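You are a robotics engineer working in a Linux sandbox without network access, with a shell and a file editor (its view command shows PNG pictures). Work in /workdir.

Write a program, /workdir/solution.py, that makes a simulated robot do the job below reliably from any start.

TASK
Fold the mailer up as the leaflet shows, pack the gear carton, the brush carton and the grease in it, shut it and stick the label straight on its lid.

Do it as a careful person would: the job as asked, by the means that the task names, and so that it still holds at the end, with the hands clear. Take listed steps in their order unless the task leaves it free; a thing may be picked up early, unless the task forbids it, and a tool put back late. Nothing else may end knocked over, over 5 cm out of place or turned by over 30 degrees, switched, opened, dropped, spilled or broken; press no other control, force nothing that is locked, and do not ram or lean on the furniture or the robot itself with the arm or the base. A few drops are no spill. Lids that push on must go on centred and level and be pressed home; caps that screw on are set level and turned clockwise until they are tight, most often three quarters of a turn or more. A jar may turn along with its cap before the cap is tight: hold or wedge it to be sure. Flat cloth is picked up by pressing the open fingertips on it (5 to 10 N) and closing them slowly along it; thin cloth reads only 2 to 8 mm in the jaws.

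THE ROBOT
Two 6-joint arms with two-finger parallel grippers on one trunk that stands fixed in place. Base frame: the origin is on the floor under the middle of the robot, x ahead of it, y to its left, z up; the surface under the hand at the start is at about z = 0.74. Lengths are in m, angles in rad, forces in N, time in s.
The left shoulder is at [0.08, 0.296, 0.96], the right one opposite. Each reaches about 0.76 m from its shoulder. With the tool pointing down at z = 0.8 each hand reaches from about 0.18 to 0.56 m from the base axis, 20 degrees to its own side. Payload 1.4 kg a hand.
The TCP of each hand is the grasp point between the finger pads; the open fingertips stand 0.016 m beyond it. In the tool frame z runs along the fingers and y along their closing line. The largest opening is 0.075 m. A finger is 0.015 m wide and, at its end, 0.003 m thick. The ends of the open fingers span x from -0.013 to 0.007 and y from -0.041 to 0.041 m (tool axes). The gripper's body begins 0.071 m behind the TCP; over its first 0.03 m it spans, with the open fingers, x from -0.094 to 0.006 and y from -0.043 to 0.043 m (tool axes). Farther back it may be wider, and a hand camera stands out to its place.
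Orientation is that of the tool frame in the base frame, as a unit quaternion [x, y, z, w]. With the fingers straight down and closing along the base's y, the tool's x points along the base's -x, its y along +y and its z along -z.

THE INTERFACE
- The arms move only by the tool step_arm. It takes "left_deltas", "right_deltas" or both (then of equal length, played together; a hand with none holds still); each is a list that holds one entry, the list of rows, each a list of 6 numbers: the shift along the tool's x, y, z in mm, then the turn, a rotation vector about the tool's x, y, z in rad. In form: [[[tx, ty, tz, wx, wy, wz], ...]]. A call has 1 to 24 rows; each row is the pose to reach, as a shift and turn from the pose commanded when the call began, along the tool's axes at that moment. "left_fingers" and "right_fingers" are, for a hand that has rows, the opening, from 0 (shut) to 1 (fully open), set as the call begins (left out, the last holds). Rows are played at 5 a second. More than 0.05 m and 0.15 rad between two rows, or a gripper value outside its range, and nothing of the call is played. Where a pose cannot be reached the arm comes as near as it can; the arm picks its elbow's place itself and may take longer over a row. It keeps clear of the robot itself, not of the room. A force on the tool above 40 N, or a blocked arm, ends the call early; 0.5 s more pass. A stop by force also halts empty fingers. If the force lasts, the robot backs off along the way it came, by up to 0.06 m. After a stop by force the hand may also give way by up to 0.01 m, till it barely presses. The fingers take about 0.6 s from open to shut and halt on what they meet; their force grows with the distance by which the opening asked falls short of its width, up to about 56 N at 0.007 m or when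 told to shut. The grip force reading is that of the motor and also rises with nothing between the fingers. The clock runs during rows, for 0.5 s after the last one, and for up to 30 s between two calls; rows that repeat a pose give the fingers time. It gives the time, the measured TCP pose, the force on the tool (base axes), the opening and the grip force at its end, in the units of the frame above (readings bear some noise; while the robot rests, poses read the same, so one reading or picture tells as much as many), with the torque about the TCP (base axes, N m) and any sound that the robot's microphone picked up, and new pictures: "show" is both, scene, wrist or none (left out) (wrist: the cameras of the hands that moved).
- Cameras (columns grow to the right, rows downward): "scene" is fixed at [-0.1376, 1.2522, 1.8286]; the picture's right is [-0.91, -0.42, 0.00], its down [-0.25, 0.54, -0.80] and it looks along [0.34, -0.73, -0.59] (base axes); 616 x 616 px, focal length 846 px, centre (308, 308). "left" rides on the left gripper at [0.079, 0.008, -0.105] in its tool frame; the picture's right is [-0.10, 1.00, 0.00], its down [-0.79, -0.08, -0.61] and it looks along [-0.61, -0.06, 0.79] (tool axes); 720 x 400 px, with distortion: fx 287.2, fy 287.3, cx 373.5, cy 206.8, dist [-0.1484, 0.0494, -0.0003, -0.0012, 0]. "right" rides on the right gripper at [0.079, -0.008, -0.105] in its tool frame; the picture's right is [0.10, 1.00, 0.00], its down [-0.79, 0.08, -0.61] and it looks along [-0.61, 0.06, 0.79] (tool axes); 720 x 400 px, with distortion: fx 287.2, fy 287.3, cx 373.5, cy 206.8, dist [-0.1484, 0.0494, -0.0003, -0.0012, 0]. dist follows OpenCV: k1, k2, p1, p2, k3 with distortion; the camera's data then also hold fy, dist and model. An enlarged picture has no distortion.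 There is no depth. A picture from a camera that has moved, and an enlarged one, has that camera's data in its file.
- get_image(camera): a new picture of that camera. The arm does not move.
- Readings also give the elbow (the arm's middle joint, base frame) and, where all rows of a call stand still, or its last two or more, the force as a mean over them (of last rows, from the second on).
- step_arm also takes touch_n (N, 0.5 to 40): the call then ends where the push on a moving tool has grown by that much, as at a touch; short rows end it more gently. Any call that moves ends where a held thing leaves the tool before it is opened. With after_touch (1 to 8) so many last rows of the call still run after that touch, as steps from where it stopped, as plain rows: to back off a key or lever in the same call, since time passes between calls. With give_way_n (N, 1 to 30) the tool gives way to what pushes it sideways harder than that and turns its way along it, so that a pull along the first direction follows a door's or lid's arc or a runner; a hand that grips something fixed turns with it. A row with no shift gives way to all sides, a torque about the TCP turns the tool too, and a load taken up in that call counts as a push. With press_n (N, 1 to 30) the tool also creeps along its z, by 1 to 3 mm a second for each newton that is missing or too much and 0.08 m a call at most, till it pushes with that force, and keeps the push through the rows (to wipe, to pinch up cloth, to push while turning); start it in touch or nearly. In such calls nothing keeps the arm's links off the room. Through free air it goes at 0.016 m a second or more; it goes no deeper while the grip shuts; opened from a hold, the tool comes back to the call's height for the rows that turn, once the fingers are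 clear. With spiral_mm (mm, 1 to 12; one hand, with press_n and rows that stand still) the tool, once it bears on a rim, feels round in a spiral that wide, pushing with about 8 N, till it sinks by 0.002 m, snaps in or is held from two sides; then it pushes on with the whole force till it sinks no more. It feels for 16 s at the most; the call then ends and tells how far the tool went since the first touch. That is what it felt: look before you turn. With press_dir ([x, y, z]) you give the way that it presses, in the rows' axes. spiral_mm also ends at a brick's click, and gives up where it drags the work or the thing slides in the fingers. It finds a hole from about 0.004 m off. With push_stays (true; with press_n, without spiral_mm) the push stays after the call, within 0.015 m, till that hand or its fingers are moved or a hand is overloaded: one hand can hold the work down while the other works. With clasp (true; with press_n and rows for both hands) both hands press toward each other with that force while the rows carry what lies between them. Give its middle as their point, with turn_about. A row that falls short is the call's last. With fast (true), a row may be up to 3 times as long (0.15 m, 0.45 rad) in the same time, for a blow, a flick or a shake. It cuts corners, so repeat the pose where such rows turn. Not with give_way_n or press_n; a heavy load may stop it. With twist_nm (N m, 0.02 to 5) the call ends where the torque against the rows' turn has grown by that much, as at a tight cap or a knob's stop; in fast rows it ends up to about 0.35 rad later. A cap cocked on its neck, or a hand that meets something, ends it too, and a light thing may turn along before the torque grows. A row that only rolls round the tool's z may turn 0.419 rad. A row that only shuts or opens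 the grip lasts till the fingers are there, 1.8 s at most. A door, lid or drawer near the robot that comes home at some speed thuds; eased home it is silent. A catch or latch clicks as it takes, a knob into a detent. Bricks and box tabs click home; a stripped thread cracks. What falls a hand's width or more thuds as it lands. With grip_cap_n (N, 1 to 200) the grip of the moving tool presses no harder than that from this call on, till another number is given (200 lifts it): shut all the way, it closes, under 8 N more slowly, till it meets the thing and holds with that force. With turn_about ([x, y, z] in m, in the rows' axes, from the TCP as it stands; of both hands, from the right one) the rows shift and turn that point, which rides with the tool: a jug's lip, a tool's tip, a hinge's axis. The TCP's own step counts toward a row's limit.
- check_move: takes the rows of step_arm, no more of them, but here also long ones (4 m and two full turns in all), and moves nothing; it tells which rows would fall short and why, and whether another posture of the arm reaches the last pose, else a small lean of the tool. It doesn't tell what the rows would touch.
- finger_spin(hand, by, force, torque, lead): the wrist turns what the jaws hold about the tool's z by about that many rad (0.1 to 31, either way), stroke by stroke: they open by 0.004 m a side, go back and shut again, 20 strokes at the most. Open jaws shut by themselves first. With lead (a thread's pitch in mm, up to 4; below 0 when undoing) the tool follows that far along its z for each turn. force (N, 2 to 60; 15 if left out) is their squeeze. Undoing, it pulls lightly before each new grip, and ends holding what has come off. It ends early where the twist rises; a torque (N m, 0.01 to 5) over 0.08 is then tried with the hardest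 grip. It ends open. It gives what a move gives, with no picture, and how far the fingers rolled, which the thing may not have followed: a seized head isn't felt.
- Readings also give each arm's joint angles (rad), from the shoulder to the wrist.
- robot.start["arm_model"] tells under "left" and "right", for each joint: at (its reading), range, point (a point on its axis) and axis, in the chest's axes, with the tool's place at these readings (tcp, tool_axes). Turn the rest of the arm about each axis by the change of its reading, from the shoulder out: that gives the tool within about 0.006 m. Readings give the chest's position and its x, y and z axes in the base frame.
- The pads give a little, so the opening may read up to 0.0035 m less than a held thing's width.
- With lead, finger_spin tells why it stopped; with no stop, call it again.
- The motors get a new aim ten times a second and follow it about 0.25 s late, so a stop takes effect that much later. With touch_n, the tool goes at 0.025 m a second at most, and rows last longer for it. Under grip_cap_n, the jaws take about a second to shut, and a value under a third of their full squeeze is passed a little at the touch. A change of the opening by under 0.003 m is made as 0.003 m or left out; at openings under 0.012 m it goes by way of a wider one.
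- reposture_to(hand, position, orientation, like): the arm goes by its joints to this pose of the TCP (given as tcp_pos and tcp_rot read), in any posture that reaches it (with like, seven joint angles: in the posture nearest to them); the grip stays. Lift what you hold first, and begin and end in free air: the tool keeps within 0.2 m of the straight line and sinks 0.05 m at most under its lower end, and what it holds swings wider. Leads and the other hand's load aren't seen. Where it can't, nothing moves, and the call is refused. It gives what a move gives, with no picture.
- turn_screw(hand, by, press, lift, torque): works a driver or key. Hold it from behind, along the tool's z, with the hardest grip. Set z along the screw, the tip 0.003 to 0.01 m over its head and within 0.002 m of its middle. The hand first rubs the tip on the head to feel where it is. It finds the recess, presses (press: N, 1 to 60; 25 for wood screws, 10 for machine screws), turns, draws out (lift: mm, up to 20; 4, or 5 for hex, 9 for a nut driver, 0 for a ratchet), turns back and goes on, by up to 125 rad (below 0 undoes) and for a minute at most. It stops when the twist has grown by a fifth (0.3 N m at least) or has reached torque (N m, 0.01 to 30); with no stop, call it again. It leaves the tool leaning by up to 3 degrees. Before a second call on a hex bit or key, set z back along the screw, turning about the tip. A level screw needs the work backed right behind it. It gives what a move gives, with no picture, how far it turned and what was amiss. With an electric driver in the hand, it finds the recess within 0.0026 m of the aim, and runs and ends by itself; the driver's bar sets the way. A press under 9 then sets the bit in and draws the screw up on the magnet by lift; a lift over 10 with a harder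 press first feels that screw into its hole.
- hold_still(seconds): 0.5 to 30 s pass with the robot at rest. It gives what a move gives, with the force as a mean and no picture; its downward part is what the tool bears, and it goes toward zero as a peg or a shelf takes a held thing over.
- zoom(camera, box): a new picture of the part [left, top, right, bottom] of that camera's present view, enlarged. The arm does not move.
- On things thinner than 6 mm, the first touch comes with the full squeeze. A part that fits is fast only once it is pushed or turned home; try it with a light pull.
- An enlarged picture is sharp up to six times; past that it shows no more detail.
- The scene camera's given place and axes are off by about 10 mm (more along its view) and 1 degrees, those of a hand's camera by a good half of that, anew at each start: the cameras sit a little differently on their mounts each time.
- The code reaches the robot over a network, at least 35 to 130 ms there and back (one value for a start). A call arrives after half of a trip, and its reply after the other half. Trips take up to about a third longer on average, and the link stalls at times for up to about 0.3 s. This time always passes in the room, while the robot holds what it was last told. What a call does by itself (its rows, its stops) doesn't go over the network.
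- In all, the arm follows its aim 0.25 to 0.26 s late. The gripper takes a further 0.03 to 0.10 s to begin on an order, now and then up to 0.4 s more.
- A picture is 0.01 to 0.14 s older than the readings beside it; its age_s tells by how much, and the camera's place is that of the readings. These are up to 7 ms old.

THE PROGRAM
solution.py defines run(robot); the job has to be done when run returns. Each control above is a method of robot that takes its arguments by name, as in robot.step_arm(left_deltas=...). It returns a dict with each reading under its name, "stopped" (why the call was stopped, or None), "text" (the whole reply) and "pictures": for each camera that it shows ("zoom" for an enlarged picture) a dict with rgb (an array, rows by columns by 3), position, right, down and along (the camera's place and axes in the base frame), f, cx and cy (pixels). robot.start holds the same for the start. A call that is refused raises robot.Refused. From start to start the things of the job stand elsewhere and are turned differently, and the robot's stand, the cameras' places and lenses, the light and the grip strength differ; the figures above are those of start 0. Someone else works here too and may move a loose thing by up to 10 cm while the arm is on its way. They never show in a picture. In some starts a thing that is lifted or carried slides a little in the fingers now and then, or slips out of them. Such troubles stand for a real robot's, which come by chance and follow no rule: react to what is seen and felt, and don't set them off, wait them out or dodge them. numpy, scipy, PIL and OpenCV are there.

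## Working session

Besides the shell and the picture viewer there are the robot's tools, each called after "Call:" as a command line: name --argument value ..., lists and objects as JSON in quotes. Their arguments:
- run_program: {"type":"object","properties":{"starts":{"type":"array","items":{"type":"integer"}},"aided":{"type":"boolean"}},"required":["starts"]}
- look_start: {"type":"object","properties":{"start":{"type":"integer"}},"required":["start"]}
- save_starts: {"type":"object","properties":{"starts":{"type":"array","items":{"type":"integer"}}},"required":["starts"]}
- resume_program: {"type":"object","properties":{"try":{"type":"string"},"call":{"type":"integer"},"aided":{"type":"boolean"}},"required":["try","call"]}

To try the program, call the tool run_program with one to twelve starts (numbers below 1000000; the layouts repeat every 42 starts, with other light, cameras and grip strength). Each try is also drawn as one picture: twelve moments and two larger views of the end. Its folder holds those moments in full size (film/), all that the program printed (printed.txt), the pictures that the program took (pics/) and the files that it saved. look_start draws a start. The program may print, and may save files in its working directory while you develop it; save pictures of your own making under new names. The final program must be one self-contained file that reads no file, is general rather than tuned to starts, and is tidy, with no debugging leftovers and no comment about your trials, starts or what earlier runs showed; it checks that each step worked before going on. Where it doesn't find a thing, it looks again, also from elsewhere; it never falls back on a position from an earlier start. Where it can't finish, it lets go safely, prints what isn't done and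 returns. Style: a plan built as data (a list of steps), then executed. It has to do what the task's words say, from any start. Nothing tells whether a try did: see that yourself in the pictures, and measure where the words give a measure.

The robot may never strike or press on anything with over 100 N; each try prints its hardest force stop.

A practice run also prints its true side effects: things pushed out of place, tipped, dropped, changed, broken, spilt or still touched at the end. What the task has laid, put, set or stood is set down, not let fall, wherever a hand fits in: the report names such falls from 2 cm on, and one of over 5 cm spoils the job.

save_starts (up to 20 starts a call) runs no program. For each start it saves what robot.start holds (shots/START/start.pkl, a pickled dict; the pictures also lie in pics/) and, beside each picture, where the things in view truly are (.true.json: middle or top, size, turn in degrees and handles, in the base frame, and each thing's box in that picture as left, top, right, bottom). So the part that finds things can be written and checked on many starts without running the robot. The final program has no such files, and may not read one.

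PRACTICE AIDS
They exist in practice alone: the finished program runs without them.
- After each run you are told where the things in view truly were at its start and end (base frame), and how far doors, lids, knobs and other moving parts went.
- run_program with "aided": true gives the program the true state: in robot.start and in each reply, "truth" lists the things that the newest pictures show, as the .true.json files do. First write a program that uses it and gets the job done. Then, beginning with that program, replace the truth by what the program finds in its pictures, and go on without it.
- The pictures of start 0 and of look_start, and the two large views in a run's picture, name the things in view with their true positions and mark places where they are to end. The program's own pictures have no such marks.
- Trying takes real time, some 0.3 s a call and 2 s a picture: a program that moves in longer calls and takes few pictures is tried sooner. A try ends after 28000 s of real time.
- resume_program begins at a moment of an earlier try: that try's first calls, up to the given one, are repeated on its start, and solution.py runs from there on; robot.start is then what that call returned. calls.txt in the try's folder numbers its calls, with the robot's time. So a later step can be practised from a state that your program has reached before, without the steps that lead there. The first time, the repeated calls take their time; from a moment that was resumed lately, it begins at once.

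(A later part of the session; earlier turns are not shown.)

Call:
run_program --starts '[121,87,101,93,123,96,47,52,56,65,72,80]' --aided true

```text
start 121: the program ran to its end; ended at 1516 s after 682 calls; force stops 0; side effects: none; picture: runs/092_start121/film.png
truly, at the start (base frame, m): mailer middle [0.38, 0.027, 0.741], turned -100.0 degrees; gear carton middle [0.433, 0.368, 0.75], turned 130.0 degrees; mailer inside top [0.384, 0.027, 0.743], turned -100.0 degrees; brush carton middle [0.524, 0.219, 0.749], turned 28.0 degrees; grease middle [0.533, 0.317, 0.75], turned 169.0 degrees; label middle [0.534, -0.266, 0.815], turned -99.0 degrees; mailer left front ear middle [0.318, 0.155, 0.741], turned to -0.0 degrees (shut 90.0, open 0.0); mailer left inner wall middle [0.414, 0.211, 0.741], turned to 0.0 degrees (shut 90.0, open 0.0); mailer left wall top middle [0.408, 0.18, 0.741], turned to 0.0 degrees (shut 90.0, open 0.0); mailer left outer wall middle [0.402, 0.148, 0.741], turned to -0.0 degrees (shut 90.0, open 0.0); mailer right inner wall middle [0.347, -0.156, 0.741], turned to 0.0 degrees (shut 90.0, open 0.0); mailer front wall middle [0.296, 0.043, 0.741], turned to 0.0 degrees (shut 90.0, open 0.0); mailer right wall top middle [0.353, -0.125, 0.741], turned to 0.0 degrees (shut 90.0, open 0.0); label feeder middle [0.576, -0.273, 0.777], turned -99.0 degrees; mailer left back ear middle [0.484, 0.125, 0.741], turned to 0.0 degrees (shut 90.0, open 0.0); mailer right outer wall middle [0.358, -0.093, 0.741], turned to -0.0 degrees (shut 90.0, open 0.0)
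truly, at the end (base frame, m): mailer middle [0.402, 0.017, 0.741], turned -52.0 degrees; label middle [0.41, -0.003, 0.799], turned -52.0 degrees
truly, parts that move: mailer left front ear turns from 90 (shut) to 0 (open) degrees: -0 at the start, -7.3 to 161.3 on the way, 89.5 at the end; mailer left inner wall turns from 90 (shut) to 0 (open) degrees: 0 at the start, 0 to 110.1 on the way, 98.8 at the end; mailer left wall top turns from 90 (shut) to 0 (open) degrees: 0 at the start, 0 to 99.5 on the way, 80.4 at the end; mailer left outer wall turns from 90 (shut) to 0 (open) degrees: -0 at the start, -0 to 90.5 on the way, 89.6 at the end; mailer right inner wall turns from 90 (shut) to 0 (open) degrees: 0 at the start, 0 to 109.7 on the way, 98.5 at the end; mailer front wall turns from 90 (shut) to 0 (open) degrees: 0 at the start, 0 to 138.3 on the way, 89.2 at the end; mailer right wall top turns from 90 (shut) to 0 (open) degrees: 0 at the start, -0.3 to 99.2 on the way, 80.7 at the end; mailer left back ear turns from 90 (shut) to 0 (open) degrees: 0 at the start, -31 to 158.7 on the way, 89.5 at the end

start 87: the program ran to its end; ended at 1518 s after 717 calls; force stops 0; side effects: none; picture: runs/092_start87/film.png
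truly, at the start (base frame, m): mailer middle [0.406, -0.04, 0.741], turned 87.0 degrees; gear carton middle [0.536, 0.182, 0.75], turned -96.0 degrees; mailer inside top [0.402, -0.04, 0.743], turned 87.0 degrees; brush carton middle [0.283, 0.215, 0.749], turned -91.0 degrees; grease middle [0.363, 0.317, 0.75], turned -102.0 degrees; label middle [0.446, -0.388, 0.815], turned -53.0 degrees; mailer left back ear middle [0.315, -0.15, 0.741], turned to 0.0 degrees (shut 90.0, open 0.0); mailer left lid wing middle [0.23, -0.133, 0.741], turned to 0.0 degrees (shut 90.0, open 0.0); mailer right inner wall middle [0.417, 0.146, 0.741], turned to 0.0 degrees (shut 90.0, open 0.0); mailer back wall middle [0.321, -0.035, 0.741], turned to -0.0 degrees (shut 90.0, open 0.0); mailer left outer wall middle [0.399, -0.162, 0.741], turned to -0.0 degrees (shut 90.0, open 0.0); mailer right wall top middle [0.415, 0.115, 0.741], turned to 0.0 degrees (shut 90.0, open 0.0); mailer left wall top middle [0.397, -0.195, 0.741], turned to 0.0 degrees (shut 90.0, open 0.0); mailer lid middle [0.237, -0.03, 0.741], turned to -0.0 degrees (shut 90.0, open 0.0); mailer right back ear middle [0.329, 0.08, 0.741], turned to 0.0 degrees (shut 90.0, open 0.0); mailer right outer wall middle [0.413, 0.082, 0.741], turned to -0.0 degrees (shut 90.0, open 0.0)
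truly, at the end (base frame, m): mailer middle [0.419, -0.02, 0.741], turned -57.0 degrees; label middle [0.429, -0.036, 0.799], turned -56.0 degrees; label feeder middle [0.48, -0.362, 0.777], turned -53.0 degrees
truly, parts that move: mailer left back ear turns from 90 (shut) to 0 (open) degrees: 0 at the start, -31.4 to 157.8 on the way, 89.5 at the end; mailer left lid wing turns from 90 (shut) to 0 (open) degrees: 0 at the start, 0 to 160.4 on the way, 90.9 at the end; mailer right inner wall turns from 90 (shut) to 0 (open) degrees: 0 at the start, -0.1 to 110.6 on the way, 99.1 at the end; mailer back wall turns from 90 (shut) to 0 (open) degrees: -0 at the start, -0.1 to 149.6 on the way, 91 at the end; mailer left outer wall turns from 90 (shut) to 0 (open) degrees: -0 at the start, -0 to 90.4 on the way, 89.6 at the end; mailer right wall top turns from 90 (shut) to 0 (open) degrees: 0 at the start, -0.3 to 99 on the way, 80.1 at the end; mailer left wall top turns from 90 (shut) to 0 (open) degrees: 0 at the start, 0 to 98.5 on the way, 81.3 at the end; mailer lid turns from 90 (shut) to 0 (open) degrees: -0 at the start, -2.1 to 91.5 on the way, 91.4 at the end

start 101: the program ran to its end; ended at 1592 s after 714 calls; force stops 0; side effects: none; picture: runs/092_start101/film.png
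truly, at the start (base frame, m): mailer middle [0.442, 0.028, 0.741], turned -74.0 degrees; gear carton middle [0.509, 0.412, 0.75], turned 71.0 degrees; mailer inside top [0.446, 0.029, 0.743], turned -74.0 degrees; brush carton middle [0.349, 0.335, 0.749], turned 49.0 degrees; grease middle [0.524, 0.264, 0.75], turned -25.0 degrees; label middle [0.458, -0.265, 0.815], turned -78.0 degrees; mailer left inner wall middle [0.391, 0.208, 0.741], turned to 0.0 degrees (shut 90.0, open 0.0); mailer left wall top middle [0.399, 0.177, 0.741], turned to 0.0 degrees (shut 90.0, open 0.0); mailer left front ear middle [0.329, 0.116, 0.741], turned to -0.0 degrees (shut 90.0, open 0.0); mailer left outer wall middle [0.408, 0.146, 0.741], turned to -0.0 degrees (shut 90.0, open 0.0); label feeder middle [0.501, -0.256, 0.777], turned -78.0 degrees; mailer left back ear middle [0.491, 0.162, 0.741], turned to 0.0 degrees (shut 90.0, open 0.0); mailer front wall middle [0.36, 0.005, 0.741], turned to 0.0 degrees (shut 90.0, open 0.0); mailer right front ear middle [0.392, -0.105, 0.741], turned to -0.0 degrees (shut 90.0, open 0.0); mailer left lid wing middle [0.577, 0.174, 0.741], turned to 0.0 degrees (shut 90.0, open 0.0); mailer right inner wall middle [0.493, -0.151, 0.741], turned to 0.0 degrees (shut 90.0, open 0.0)
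truly, at the end (base frame, m): mailer middle [0.409, 0.038, 0.741], turned -49.0 degrees; label middle [0.423, 0.023, 0.799], turned -49.0 degrees
truly, parts that move: mailer left inner wall turns from 90 (shut) to 0 (open) degrees: 0 at the start, 0 to 110.6 on the way, 98.8 at the end; mailer left wall top turns from 90 (shut) to 0 (open) degrees: 0 at the start, 0 to 99 on the way, 80.4 at the end; mailer left front ear turns from 90 (shut) to 0 (open) degrees: -0 at the start, -15.9 to 162.4 on the way, 89.5 at the end; mailer left outer wall turns from 90 (shut) to 0 (open) degrees: -0 at the start, -0 to 90.5 on the way, 89.6 at the end; mailer left back ear turns from 90 (shut) to 0 (open) degrees: 0 at the start, -30.7 to 156.3 on the way, 89.5 at the end; mailer front wall turns from 90 (shut) to 0 (open) degrees: 0 at the start, -0.1 to 142.1 on the way, 89.3 at the end; mailer right front ear turns from 90 (shut) to 0 (open) degrees: -0 at the start, -15.9 to 162 on the way, 89.5 at the end; mailer left lid wing turns from 90 (shut) to 0 (open) degrees: 0 at the start, 0 to 159.4 on the way, 92.2 at the end

start 93: the program ran to its end; ended at 1534 s after 737 calls; force stops 0; side effects: none; picture: runs/092_start93/film.png
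truly, at the start (base frame, m): mailer middle [0.49, 0.01, 0.741], turned 11.0 degrees; gear carton middle [0.45, 0.402, 0.75], turned -156.0 degrees; mailer inside top [0.49, 0.014, 0.743], turned 11.0 degrees; brush carton middle [0.66, 0.169, 0.749], turned 99.0 degrees; grease middle [0.64, 0.275, 0.75], turned -152.0 degrees; label middle [0.589, -0.29, 0.815], turned -121.0 degrees; mailer left lid wing middle [0.356, 0.157, 0.741], turned to 0.0 degrees (shut 90.0, open 0.0); mailer lid middle [0.458, 0.176, 0.741], turned to -0.0 degrees (shut 90.0, open 0.0); mailer left back ear middle [0.361, 0.07, 0.741], turned to 0.0 degrees (shut 90.0, open 0.0); mailer tuck flap middle [0.442, 0.255, 0.741], turned to -0.0 degrees (shut 90.0, open 0.0); mailer left inner wall middle [0.307, -0.026, 0.741], turned to -0.0 degrees (shut 90.0, open 0.0); mailer left wall top middle [0.338, -0.02, 0.741], turned to -0.0 degrees (shut 90.0, open 0.0); mailer back wall middle [0.474, 0.094, 0.741], turned to -0.0 degrees (shut 90.0, open 0.0); mailer left outer wall middle [0.37, -0.014, 0.741], turned to -0.0 degrees (shut 90.0, open 0.0); mailer left front ear middle [0.394, -0.095, 0.741], turned to -0.0 degrees (shut 90.0, open 0.0); mailer right lid wing middle [0.559, 0.197, 0.741], turned to 0.0 degrees (shut 90.0, open 0.0)
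truly, at the end (base frame, m): mailer middle [0.424, -0.132, 0.741], turned -72.0 degrees; label middle [0.429, -0.151, 0.799], turned -73.0 degrees; mailer right front ear middle [0.422, -0.227, 0.769], turned to 89.5 degrees (shut 90.0, open 0.0); mailer right wall top middle [0.452, -0.217, 0.8], turned to 80.9 degrees (shut 90.0, open 0.0); mailer right outer wall middle [0.453, -0.221, 0.771], turned to 89.6 degrees (shut 90.0, open 0.0); mailer right inner wall middle [0.451, -0.214, 0.772], turned to 98.3 degrees (shut 90.0, open 0.0); mailer right lid wing middle [0.45, -0.209, 0.776], turned to 91.3 degrees (shut 90.0, open 0.0)
truly, parts that move: mailer left lid wing turns from 90 (shut) to 0 (open) degrees: 0 at the start, 0 to 159.1 on the way, 89 at the end; mailer lid turns from 90 (shut) to 0 (open) degrees: -0 at the start, -0 to 91.5 on the way, 91.3 at the end; mailer left back ear turns from 90 (shut) to 0 (open) degrees: 0 at the start, -29 to 158.8 on the way, 89.5 at the end; mailer tuck flap turns from 90 (shut) to 0 (open) degrees: -0 at the start, -2.3 to 133.3 on the way, 88.2 at the end; mailer left inner wall turns from 90 (shut) to 0 (open) degrees: -0 at the start, -0 to 107 on the way, 98 at the end; mailer left wall top turns from 90 (shut) to 0 (open) degrees: -0 at the start, -0 to 98.6 on the way, 81.2 at the end; mailer back wall turns from 90 (shut) to 0 (open) degrees: -0 at the start, -0.1 to 148.8 on the way, 91.1 at the end; mailer left outer wall turns from 90 (shut) to 0 (open) degrees: -0 at the start, -0 to 90.5 on the way, 89.6 at the end
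Setback at 'pack the three items': the left hand came down on something

start 123: the program ran to its end; ended at 1672 s after 783 calls; force stops 0; side effects: none; picture: runs/092_start123/film.png
truly, at the start (base frame, m): mailer middle [0.455, 0.159, 0.741], turned -170.0 degrees; gear carton middle [0.356, 0.39, 0.75], turned -25.0 degrees; mailer inside top [0.455, 0.155, 0.743], turned -170.0 degrees; brush carton middle [0.525, 0.337, 0.749], turned 178.0 degrees; grease middle [0.515, 0.469, 0.75], turned 130.0 degrees; label middle [0.505, -0.237, 0.815], turned -109.0 degrees; mailer right back ear middle [0.356, 0.056, 0.741], turned to 0.0 degrees (shut 90.0, open 0.0); mailer right lid wing middle [0.383, -0.027, 0.741], turned to 0.0 degrees (shut 90.0, open 0.0); mailer right inner wall middle [0.271, 0.126, 0.741], turned to -0.0 degrees (shut 90.0, open 0.0); mailer right wall top middle [0.302, 0.132, 0.741], turned to -0.0 degrees (shut 90.0, open 0.0); mailer right outer wall middle [0.334, 0.137, 0.741], turned to -0.0 degrees (shut 90.0, open 0.0); mailer back wall middle [0.47, 0.074, 0.741], turned to -0.0 degrees (shut 90.0, open 0.0); mailer lid middle [0.484, -0.008, 0.741], turned to -0.0 degrees (shut 90.0, open 0.0); mailer right front ear middle [0.327, 0.222, 0.741], turned to -0.0 degrees (shut 90.0, open 0.0); mailer tuck flap middle [0.498, -0.087, 0.741], turned to -0.0 degrees (shut 90.0, open 0.0); mailer front wall middle [0.44, 0.243, 0.741], turned to 0.0 degrees (shut 90.0, open 0.0)
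truly, at the end (base frame, m): mailer middle [0.407, 0.033, 0.741], turned -52.0 degrees; label middle [0.417, 0.013, 0.799], turned -52.0 degrees
truly, parts that move: mailer right back ear turns from 90 (shut) to 0 (open) degrees: 0 at the start, -31.3 to 167.7 on the way, 89.5 at the end; mailer right lid wing turns from 90 (shut) to 0 (open) degrees: 0 at the start, 0 to 161.4 on the way, 93.3 at the end; mailer right inner wall turns from 90 (shut) to 0 (open) degrees: -0 at the start, -0 to 102.8 on the way, 98.6 at the end; mailer right wall top turns from 90 (shut) to 0 (open) degrees: -0 at the start, -0.3 to 98.6 on the way, 80.6 at the end; mailer right outer wall turns from 90 (shut) to 0 (open) degrees: -0 at the start, -0.2 to 90.5 on the way, 89.6 at the end; mailer back wall turns from 90 (shut) to 0 (open) degrees: -0 at the start, -0.1 to 149.5 on the way, 91 at the end; mailer lid turns from 90 (shut) to 0 (open) degrees: -0 at the start, -1.9 to 91.5 on the way, 91.4 at the end; mailer right front ear turns from 90 (shut) to 0 (open) degrees: -0 at the start, -14.9 to 163.9 on the way, 89.7 at the end
Setback at 'pack the three items': stopped in row 9 (left hand): the held thing left the tool; the commanded pose is now
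Setback at 'pack the three items': stopped in row 4 (left hand): the held thing left the tool; the commanded pose is now

start 96: the program ran to its end; ended at 1454 s after 688 calls; force stops 0; side effects: none; picture: runs/092_start96/film.png
truly, at the start (base frame, m): mailer middle [0.395, 0.023, 0.741], turned -72.0 degrees; gear carton middle [0.568, 0.323, 0.75], turned 46.0 degrees; mailer inside top [0.399, 0.024, 0.743], turned -72.0 degrees; brush carton middle [0.341, 0.334, 0.749], turned 81.0 degrees; grease middle [0.418, 0.252, 0.75], turned -78.0 degrees; label middle [0.464, -0.299, 0.815], turned -105.0 degrees; label feeder middle [0.505, -0.31, 0.777], turned -105.0 degrees; mailer right inner wall middle [0.451, -0.155, 0.741], turned to 0.0 degrees (shut 90.0, open 0.0); mailer right front ear middle [0.349, -0.112, 0.741], turned to -0.0 degrees (shut 90.0, open 0.0); mailer right wall top middle [0.442, -0.125, 0.741], turned to 0.0 degrees (shut 90.0, open 0.0); mailer left inner wall middle [0.338, 0.201, 0.741], turned to 0.0 degrees (shut 90.0, open 0.0); mailer right outer wall middle [0.432, -0.094, 0.741], turned to -0.0 degrees (shut 90.0, open 0.0); mailer left wall top middle [0.348, 0.17, 0.741], turned to 0.0 degrees (shut 90.0, open 0.0)
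truly, at the end (base frame, m): mailer middle [0.432, -0.021, 0.741], turned -60.0 degrees; label middle [0.445, -0.04, 0.799], turned -59.0 degrees; label feeder middle [0.505, -0.31, 0.777], turned -105.0 degrees
truly, parts that move: mailer right inner wall turns from 90 (shut) to 0 (open) degrees: 0 at the start, 0 to 99.2 on the way, 98.1 at the end; mailer right front ear turns from 90 (shut) to 0 (open) degrees: -0 at the start, -16 to 161.6 on the way, 89.5 at the end; mailer right wall top turns from 90 (shut) to 0 (open) degrees: 0 at the start, -0.3 to 98.7 on the way, 81.1 at the end; mailer left inner wall turns from 90 (shut) to 0 (open) degrees: 0 at the start, -0.1 to 111 on the way, 98.9 at the end; mailer right outer wall turns from 90 (shut) to 0 (open) degrees: -0 at the start, -0.1 to 90.4 on the way, 89.6 at the end; mailer left wall top turns from 90 (shut) to 0 (open) degrees: 0 at the start, -0.2 to 98.5 on the way, 80.3 at the end; mailer front wall turns from 90 (shut) to 0 (open) degrees: 0 at the start, -0.1 to 142.1 on the way, 89.4 at the end; mailer back wall turns from 90 (shut) to 0 (open) degrees: -0 at the start, -0.1 to 149.3 on the way, 91 at the end

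start 47: the program ran to its end; ended at 1701 s after 827 calls; force stops 1, the hardest at 40 N; side effects: none; picture: runs/092_start47/film.png
truly, at the start (base frame, m): mailer middle [0.382, 0.046, 0.741], turned -105.0 degrees; gear carton middle [0.514, 0.321, 0.75], turned -114.0 degrees; mailer inside top [0.386, 0.045, 0.743], turned -105.0 degrees; brush carton middle [0.27, 0.199, 0.749], turned -119.0 degrees; grease middle [0.575, 0.216, 0.75], turned 85.0 degrees; label middle [0.358, -0.338, 0.815], turned -75.0 degrees; mailer left front ear middle [0.331, 0.179, 0.741], turned to -0.0 degrees (shut 90.0, open 0.0); mailer left inner wall middle [0.432, 0.226, 0.741], turned to 0.0 degrees (shut 90.0, open 0.0); mailer left wall top middle [0.423, 0.195, 0.741], turned to 0.0 degrees (shut 90.0, open 0.0); mailer left outer wall middle [0.415, 0.164, 0.741], turned to -0.0 degrees (shut 90.0, open 0.0); mailer right front ear middle [0.27, -0.042, 0.741], turned to -0.0 degrees (shut 90.0, open 0.0); mailer right outer wall middle [0.349, -0.072, 0.741], turned to -0.0 degrees (shut 90.0, open 0.0); mailer right wall top middle [0.341, -0.103, 0.741], turned to 0.0 degrees (shut 90.0, open 0.0); mailer right inner wall middle [0.332, -0.134, 0.741], turned to 0.0 degrees (shut 90.0, open 0.0); mailer front wall middle [0.3, 0.068, 0.741], turned to 0.0 degrees (shut 90.0, open 0.0); mailer left back ear middle [0.494, 0.134, 0.741], turned to 0.0 degrees (shut 90.0, open 0.0)
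truly, at the end (base frame, m): mailer middle [0.443, -0.018, 0.741], turned -55.0 degrees; label middle [0.45, -0.038, 0.799], turned -56.0 degrees; label feeder middle [0.4, -0.326, 0.777], turned -75.0 degrees
truly, parts that move: mailer left front ear turns from 90 (shut) to 0 (open) degrees: -0 at the start, -17.9 to 164.2 on the way, 89.5 at the end; mailer left inner wall turns from 90 (shut) to 0 (open) degrees: 0 at the start, 0 to 110 on the way, 98.2 at the end; mailer left wall top turns from 90 (shut) to 0 (open) degrees: 0 at the start, -0.4 to 98.8 on the way, 81 at the end; mailer left outer wall turns from 90 (shut) to 0 (open) degrees: -0 at the start, -0 to 90.5 on the way, 89.6 at the end; mailer right front ear turns from 90 (shut) to 0 (open) degrees: -0 at the start, -17.9 to 162.6 on the way, 89.5 at the end; mailer right outer wall turns from 90 (shut) to 0 (open) degrees: -0 at the start, -0 to 90.4 on the way, 89.5 at the end; mailer right wall top turns from 90 (shut) to 0 (open) degrees: 0 at the start, 0 to 99 on the way, 90.6 at the end; mailer right inner wall turns from 90 (shut) to 0 (open) degrees: 0 at the start, 0 to 99.6 on the way, 88.7 at the end
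Setback at 'roll and lock the right wall': stopped in row 2 (left hand): the force on the tool passed its limit at 40 N 
Setback at 'roll and lock the right wall': the card doesn't stay as it should

start 52: the program ran to its end; ended at 1464 s after 702 calls; force stops 0; side effects: none; picture: runs/092_start52/film.png
truly, at the start (base frame, m): mailer middle [0.421, 0.023, 0.741], turned -83.0 degrees; gear carton middle [0.543, 0.34, 0.75], turned 31.0 degrees; mailer inside top [0.425, 0.023, 0.743], turned -83.0 degrees; brush carton middle [0.395, 0.428, 0.749], turned 164.0 degrees; grease middle [0.582, 0.444, 0.75], turned -130.0 degrees; label middle [0.605, -0.299, 0.815], turned -108.0 degrees; mailer front wall middle [0.337, 0.012, 0.741], turned to 0.0 degrees (shut 90.0, open 0.0); mailer left front ear middle [0.323, 0.126, 0.741], turned to -0.0 degrees (shut 90.0, open 0.0); mailer right front ear middle [0.352, -0.102, 0.741], turned to -0.0 degrees (shut 90.0, open 0.0); mailer left outer wall middle [0.406, 0.144, 0.741], turned to -0.0 degrees (shut 90.0, open 0.0); mailer right outer wall middle [0.437, -0.099, 0.741], turned to -0.0 degrees (shut 90.0, open 0.0); mailer left wall top middle [0.402, 0.176, 0.741], turned to 0.0 degrees (shut 90.0, open 0.0); mailer right wall top middle [0.441, -0.131, 0.741], turned to 0.0 degrees (shut 90.0, open 0.0); mailer left inner wall middle [0.397, 0.208, 0.741], turned to 0.0 degrees (shut 90.0, open 0.0); mailer back wall middle [0.506, 0.033, 0.741], turned to -0.0 degrees (shut 90.0, open 0.0); mailer right inner wall middle [0.445, -0.163, 0.741], turned to 0.0 degrees (shut 90.0, open 0.0)
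truly, at the end (base frame, m): mailer middle [0.414, -0.101, 0.741], turned -71.0 degrees; label middle [0.416, -0.124, 0.799], turned -71.0 degrees
truly, parts that move: mailer front wall turns from 90 (shut) to 0 (open) degrees: 0 at the start, 0 to 142.5 on the way, 89.4 at the end; mailer left front ear turns from 90 (shut) to 0 (open) degrees: -0 at the start, -17.1 to 161 on the way, 89.5 at the end; mailer right front ear turns from 90 (shut) to 0 (open) degrees: -0 at the start, -17.1 to 160.6 on the way, 89.5 at the end; mailer left outer wall turns from 90 (shut) to 0 (open) degrees: -0 at the start, -0 to 90.5 on the way, 89.6 at the end; mailer right outer wall turns from 90 (shut) to 0 (open) degrees: -0 at the start, -0.2 to 90.5 on the way, 89.6 at the end; mailer left wall top turns from 90 (shut) to 0 (open) degrees: 0 at the start, 0 to 99.1 on the way, 80.7 at the end; mailer right wall top turns from 90 (shut) to 0 (open) degrees: 0 at the start, -0.4 to 98.4 on the way, 80.5 at the end; mailer left inner wall turns from 90 (shut) to 0 (open) degrees: 0 at the start, 0 to 110 on the way, 98.6 at the end
Setback at 'pack the three items': the left hand finds no free way

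start 56: the program ran to its end; ended at 1583 s after 751 calls; force stops 0; side effects: none; picture: runs/092_start56/film.png
truly, at the start (base frame, m): mailer middle [0.253, 0.006, 0.741], turned -103.0 degrees; gear carton middle [0.428, 0.155, 0.75], turned 86.0 degrees; mailer inside top [0.257, 0.005, 0.743], turned -103.0 degrees; brush carton middle [0.233, 0.306, 0.749], turned -23.0 degrees; grease middle [0.502, 0.162, 0.75], turned -151.0 degrees; label middle [0.438, -0.331, 0.815], turned -61.0 degrees; mailer right back ear middle [0.309, -0.125, 0.741], turned to 0.0 degrees (shut 90.0, open 0.0); mailer left inner wall middle [0.296, 0.187, 0.741], turned to 0.0 degrees (shut 90.0, open 0.0); mailer left wall top middle [0.289, 0.157, 0.741], turned to 0.0 degrees (shut 90.0, open 0.0); mailer back wall middle [0.337, -0.014, 0.741], turned to -0.0 degrees (shut 90.0, open 0.0); mailer right lid wing middle [0.395, -0.134, 0.741], turned to 0.0 degrees (shut 90.0, open 0.0); mailer left outer wall middle [0.281, 0.125, 0.741], turned to -0.0 degrees (shut 90.0, open 0.0); mailer right outer wall middle [0.225, -0.113, 0.741], turned to -0.0 degrees (shut 90.0, open 0.0); mailer lid middle [0.418, -0.033, 0.741], turned to -0.0 degrees (shut 90.0, open 0.0); mailer left back ear middle [0.362, 0.098, 0.741], turned to 0.0 degrees (shut 90.0, open 0.0); mailer right wall top middle [0.217, -0.145, 0.741], turned to 0.0 degrees (shut 90.0, open 0.0)
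truly, at the end (base frame, m): mailer middle [0.411, -0.016, 0.741], turned -52.0 degrees; label middle [0.421, -0.032, 0.799], turned -51.0 degrees
truly, parts that move: mailer right back ear turns from 90 (shut) to 0 (open) degrees: 0 at the start, -16.4 to 154.2 on the way, 89.5 at the end; mailer left inner wall turns from 90 (shut) to 0 (open) degrees: 0 at the start, 0 to 110.3 on the way, 98.4 at the end; mailer left wall top turns from 90 (shut) to 0 (open) degrees: 0 at the start, 0 to 98.6 on the way, 80.8 at the end; mailer back wall turns from 90 (shut) to 0 (open) degrees: -0 at the start, -0.1 to 149.7 on the way, 91 at the end; mailer right lid wing turns from 90 (shut) to 0 (open) degrees: 0 at the start, -0.1 to 162.3 on the way, 94.5 at the end; mailer left outer wall turns from 90 (shut) to 0 (open) degrees: -0 at the start, -0 to 90.5 on the way, 89.6 at the end; mailer right outer wall turns from 90 (shut) to 0 (open) degrees: -0 at the start, -0 to 90.4 on the way, 89.6 at the end; mailer lid turns from 90 (shut) to 0 (open) degrees: -0 at the start, -0 to 91.5 on the way, 91.4 at the end

start 65: the program ran to its end; ended at 1487 s after 704 calls; force stops 0; side effects: none; picture: runs/092_start65/film.png
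truly, at the start (base frame, m): mailer middle [0.274, -0.091, 0.741], turned -120.0 degrees; gear carton middle [0.512, 0.034, 0.75], turned -52.0 degrees; mailer inside top [0.277, -0.093, 0.743], turned -120.0 degrees; brush carton middle [0.277, 0.166, 0.749], turned -5.0 degrees; grease middle [0.404, 0.214, 0.75], turned -5.0 degrees; label middle [0.334, -0.416, 0.815], turned -112.0 degrees; mailer left inner wall middle [0.367, 0.07, 0.741], turned to 0.0 degrees (shut 90.0, open 0.0); mailer right back ear middle [0.289, -0.233, 0.741], turned to 0.0 degrees (shut 90.0, open 0.0); mailer back wall middle [0.348, -0.134, 0.741], turned to -0.0 degrees (shut 90.0, open 0.0); mailer left wall top middle [0.351, 0.043, 0.741], turned to 0.0 degrees (shut 90.0, open 0.0); mailer right lid wing middle [0.369, -0.266, 0.741], turned to 0.0 degrees (shut 90.0, open 0.0); mailer lid middle [0.42, -0.176, 0.741], turned to -0.0 degrees (shut 90.0, open 0.0); mailer left front ear middle [0.258, 0.05, 0.741], turned to -0.0 degrees (shut 90.0, open 0.0); mailer left outer wall middle [0.335, 0.015, 0.741], turned to -0.0 degrees (shut 90.0, open 0.0); mailer right outer wall middle [0.212, -0.198, 0.741], turned to -0.0 degrees (shut 90.0, open 0.0); mailer right wall top middle [0.196, -0.226, 0.741], turned to 0.0 degrees (shut 90.0, open 0.0)
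truly, at the end (base frame, m): mailer middle [0.429, -0.05, 0.741], turned -63.0 degrees; label middle [0.432, -0.074, 0.799], turned -63.0 degrees; label feeder middle [0.374, -0.432, 0.777], turned -112.0 degrees
truly, parts that move: mailer left inner wall turns from 90 (shut) to 0 (open) degrees: 0 at the start, 0 to 107.5 on the way, 98.5 at the end; mailer right back ear turns from 90 (shut) to 0 (open) degrees: 0 at the start, -31.5 to 155.5 on the way, 89.5 at the end; mailer back wall turns from 90 (shut) to 0 (open) degrees: -0 at the start, -0 to 149.5 on the way, 91.1 at the end; mailer left wall top turns from 90 (shut) to 0 (open) degrees: 0 at the start, -0.3 to 98.2 on the way, 80.7 at the end; mailer right lid wing turns from 90 (shut) to 0 (open) degrees: 0 at the start, 0 to 159.2 on the way, 89.6 at the end; mailer lid turns from 90 (shut) to 0 (open) degrees: -0 at the start, -1.3 to 91.5 on the way, 91.3 at the end; mailer left front ear turns from 90 (shut) to 0 (open) degrees: -0 at the start, -12.8 to 161.6 on the way, 89.5 at the end; mailer left outer wall turns from 90 (shut) to 0 (open) degrees: -0 at the start, -0 to 90.5 on the way, 89.6 at the end

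start 72: the program ran to its end; ended at 1434 s after 671 calls; force stops 0; side effects: none; picture: runs/092_start72/film.png
truly, at the start (base frame, m): mailer middle [0.397, 0.012, 0.741], turned -124.0 degrees; gear carton middle [0.632, 0.115, 0.75], turned -93.0 degrees; mailer inside top [0.4, 0.01, 0.743], turned -124.0 degrees; brush carton middle [0.588, 0.209, 0.749], turned 88.0 degrees; grease middle [0.322, 0.271, 0.75], turned -54.0 degrees; label middle [0.536, -0.451, 0.815], turned -107.0 degrees; mailer left front ear middle [0.391, 0.155, 0.741], turned to -0.0 degrees (shut 90.0, open 0.0); mailer front wall middle [0.326, 0.06, 0.741], turned to 0.0 degrees (shut 90.0, open 0.0); mailer left outer wall middle [0.465, 0.114, 0.741], turned to -0.0 degrees (shut 90.0, open 0.0); mailer left wall top middle [0.483, 0.14, 0.741], turned to 0.0 degrees (shut 90.0, open 0.0); mailer right wall top middle [0.31, -0.116, 0.741], turned to 0.0 degrees (shut 90.0, open 0.0); mailer right inner wall middle [0.292, -0.142, 0.741], turned to 0.0 degrees (shut 90.0, open 0.0); mailer right outer wall middle [0.328, -0.089, 0.741], turned to -0.0 degrees (shut 90.0, open 0.0); mailer left inner wall middle [0.501, 0.167, 0.741], turned to 0.0 degrees (shut 90.0, open 0.0); mailer right back ear middle [0.402, -0.13, 0.741], turned to 0.0 degrees (shut 90.0, open 0.0); mailer right front ear middle [0.263, -0.036, 0.741], turned to -0.0 degrees (shut 90.0, open 0.0)
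truly, at the end (base frame, m): mailer middle [0.417, -0.079, 0.741], turned -65.0 degrees; label middle [0.422, -0.1, 0.799], turned -66.0 degrees
truly, parts that move: mailer left front ear turns from 90 (shut) to 0 (open) degrees: -0 at the start, -17.8 to 161.3 on the way, 89.5 at the end; mailer front wall turns from 90 (shut) to 0 (open) degrees: 0 at the start, 0 to 142.8 on the way, 89.4 at the end; mailer left outer wall turns from 90 (shut) to 0 (open) degrees: -0 at the start, -0 to 90.5 on the way, 89.6 at the end; mailer left wall top turns from 90 (shut) to 0 (open) degrees: 0 at the start, -0.4 to 98.5 on the way, 81 at the end; mailer right wall top turns from 90 (shut) to 0 (open) degrees: 0 at the start, 0 to 99.5 on the way, 81.7 at the end; mailer right inner wall turns from 90 (shut) to 0 (open) degrees: 0 at the start, 0 to 104.9 on the way, 97.5 at the end; mailer right outer wall turns from 90 (shut) to 0 (open) degrees: -0 at the start, -0 to 90.5 on the way, 89.6 at the end; mailer left inner wall turns from 90 (shut) to 0 (open) degrees: 0 at the start, 0 to 110.1 on the way, 98.2 at the end

start 80: the program ran to its end; ended at 1476 s after 706 calls; force stops 0; side effects: none; picture: runs/092_start80/film.png
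truly, at the start (base frame, m): mailer middle [0.464, -0.061, 0.741], turned -123.0 degrees; gear carton middle [0.597, 0.199, 0.75], turned -77.0 degrees; mailer inside top [0.467, -0.063, 0.743], turned -123.0 degrees; brush carton middle [0.47, 0.25, 0.749], turned 53.0 degrees; grease middle [0.474, 0.18, 0.75], turned 97.0 degrees; label middle [0.353, -0.35, 0.815], turned -72.0 degrees; mailer right front ear middle [0.33, -0.11, 0.741], turned to -0.0 degrees (shut 90.0, open 0.0); mailer right wall top middle [0.378, -0.19, 0.741], turned to 0.0 degrees (shut 90.0, open 0.0); mailer right outer wall middle [0.396, -0.163, 0.741], turned to -0.0 degrees (shut 90.0, open 0.0); mailer right inner wall middle [0.361, -0.217, 0.741], turned to 0.0 degrees (shut 90.0, open 0.0); mailer front wall middle [0.393, -0.014, 0.741], turned to 0.0 degrees (shut 90.0, open 0.0); mailer right back ear middle [0.471, -0.203, 0.741], turned to 0.0 degrees (shut 90.0, open 0.0); label feeder middle [0.394, -0.337, 0.777], turned -72.0 degrees; mailer back wall middle [0.535, -0.108, 0.741], turned to -0.0 degrees (shut 90.0, open 0.0); mailer left front ear middle [0.457, 0.082, 0.741], turned to -0.0 degrees (shut 90.0, open 0.0); mailer right lid wing middle [0.549, -0.241, 0.741], turned to 0.0 degrees (shut 90.0, open 0.0)
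truly, at the end (base frame, m): mailer middle [0.419, -0.022, 0.741], turned -58.0 degrees; label middle [0.424, -0.042, 0.799], turned -58.0 degrees
truly, parts that move: mailer right front ear turns from 90 (shut) to 0 (open) degrees: -0 at the start, -10.1 to 164.2 on the way, 89.6 at the end; mailer right wall top turns from 90 (shut) to 0 (open) degrees: 0 at the start, -0.3 to 98.5 on the way, 80.9 at the end; mailer right outer wall turns from 90 (shut) to 0 (open) degrees: -0 at the start, -0.1 to 90.5 on the way, 89.6 at the end; mailer right inner wall turns from 90 (shut) to 0 (open) degrees: 0 at the start, 0 to 103.6 on the way, 98.3 at the end; mailer front wall turns from 90 (shut) to 0 (open) degrees: 0 at the start, 0 to 139.7 on the way, 89.4 at the end; mailer right back ear turns from 90 (shut) to 0 (open) degrees: 0 at the start, -28.5 to 155.6 on the way, 89.5 at the end; mailer back wall turns from 90 (shut) to 0 (open) degrees: -0 at the start, -0.1 to 148.8 on the way, 91 at the end; mailer left front ear turns from 90 (shut) to 0 (open) degrees: -0 at the start, -10.1 to 162.4 on the way, 89.5 at the end
```

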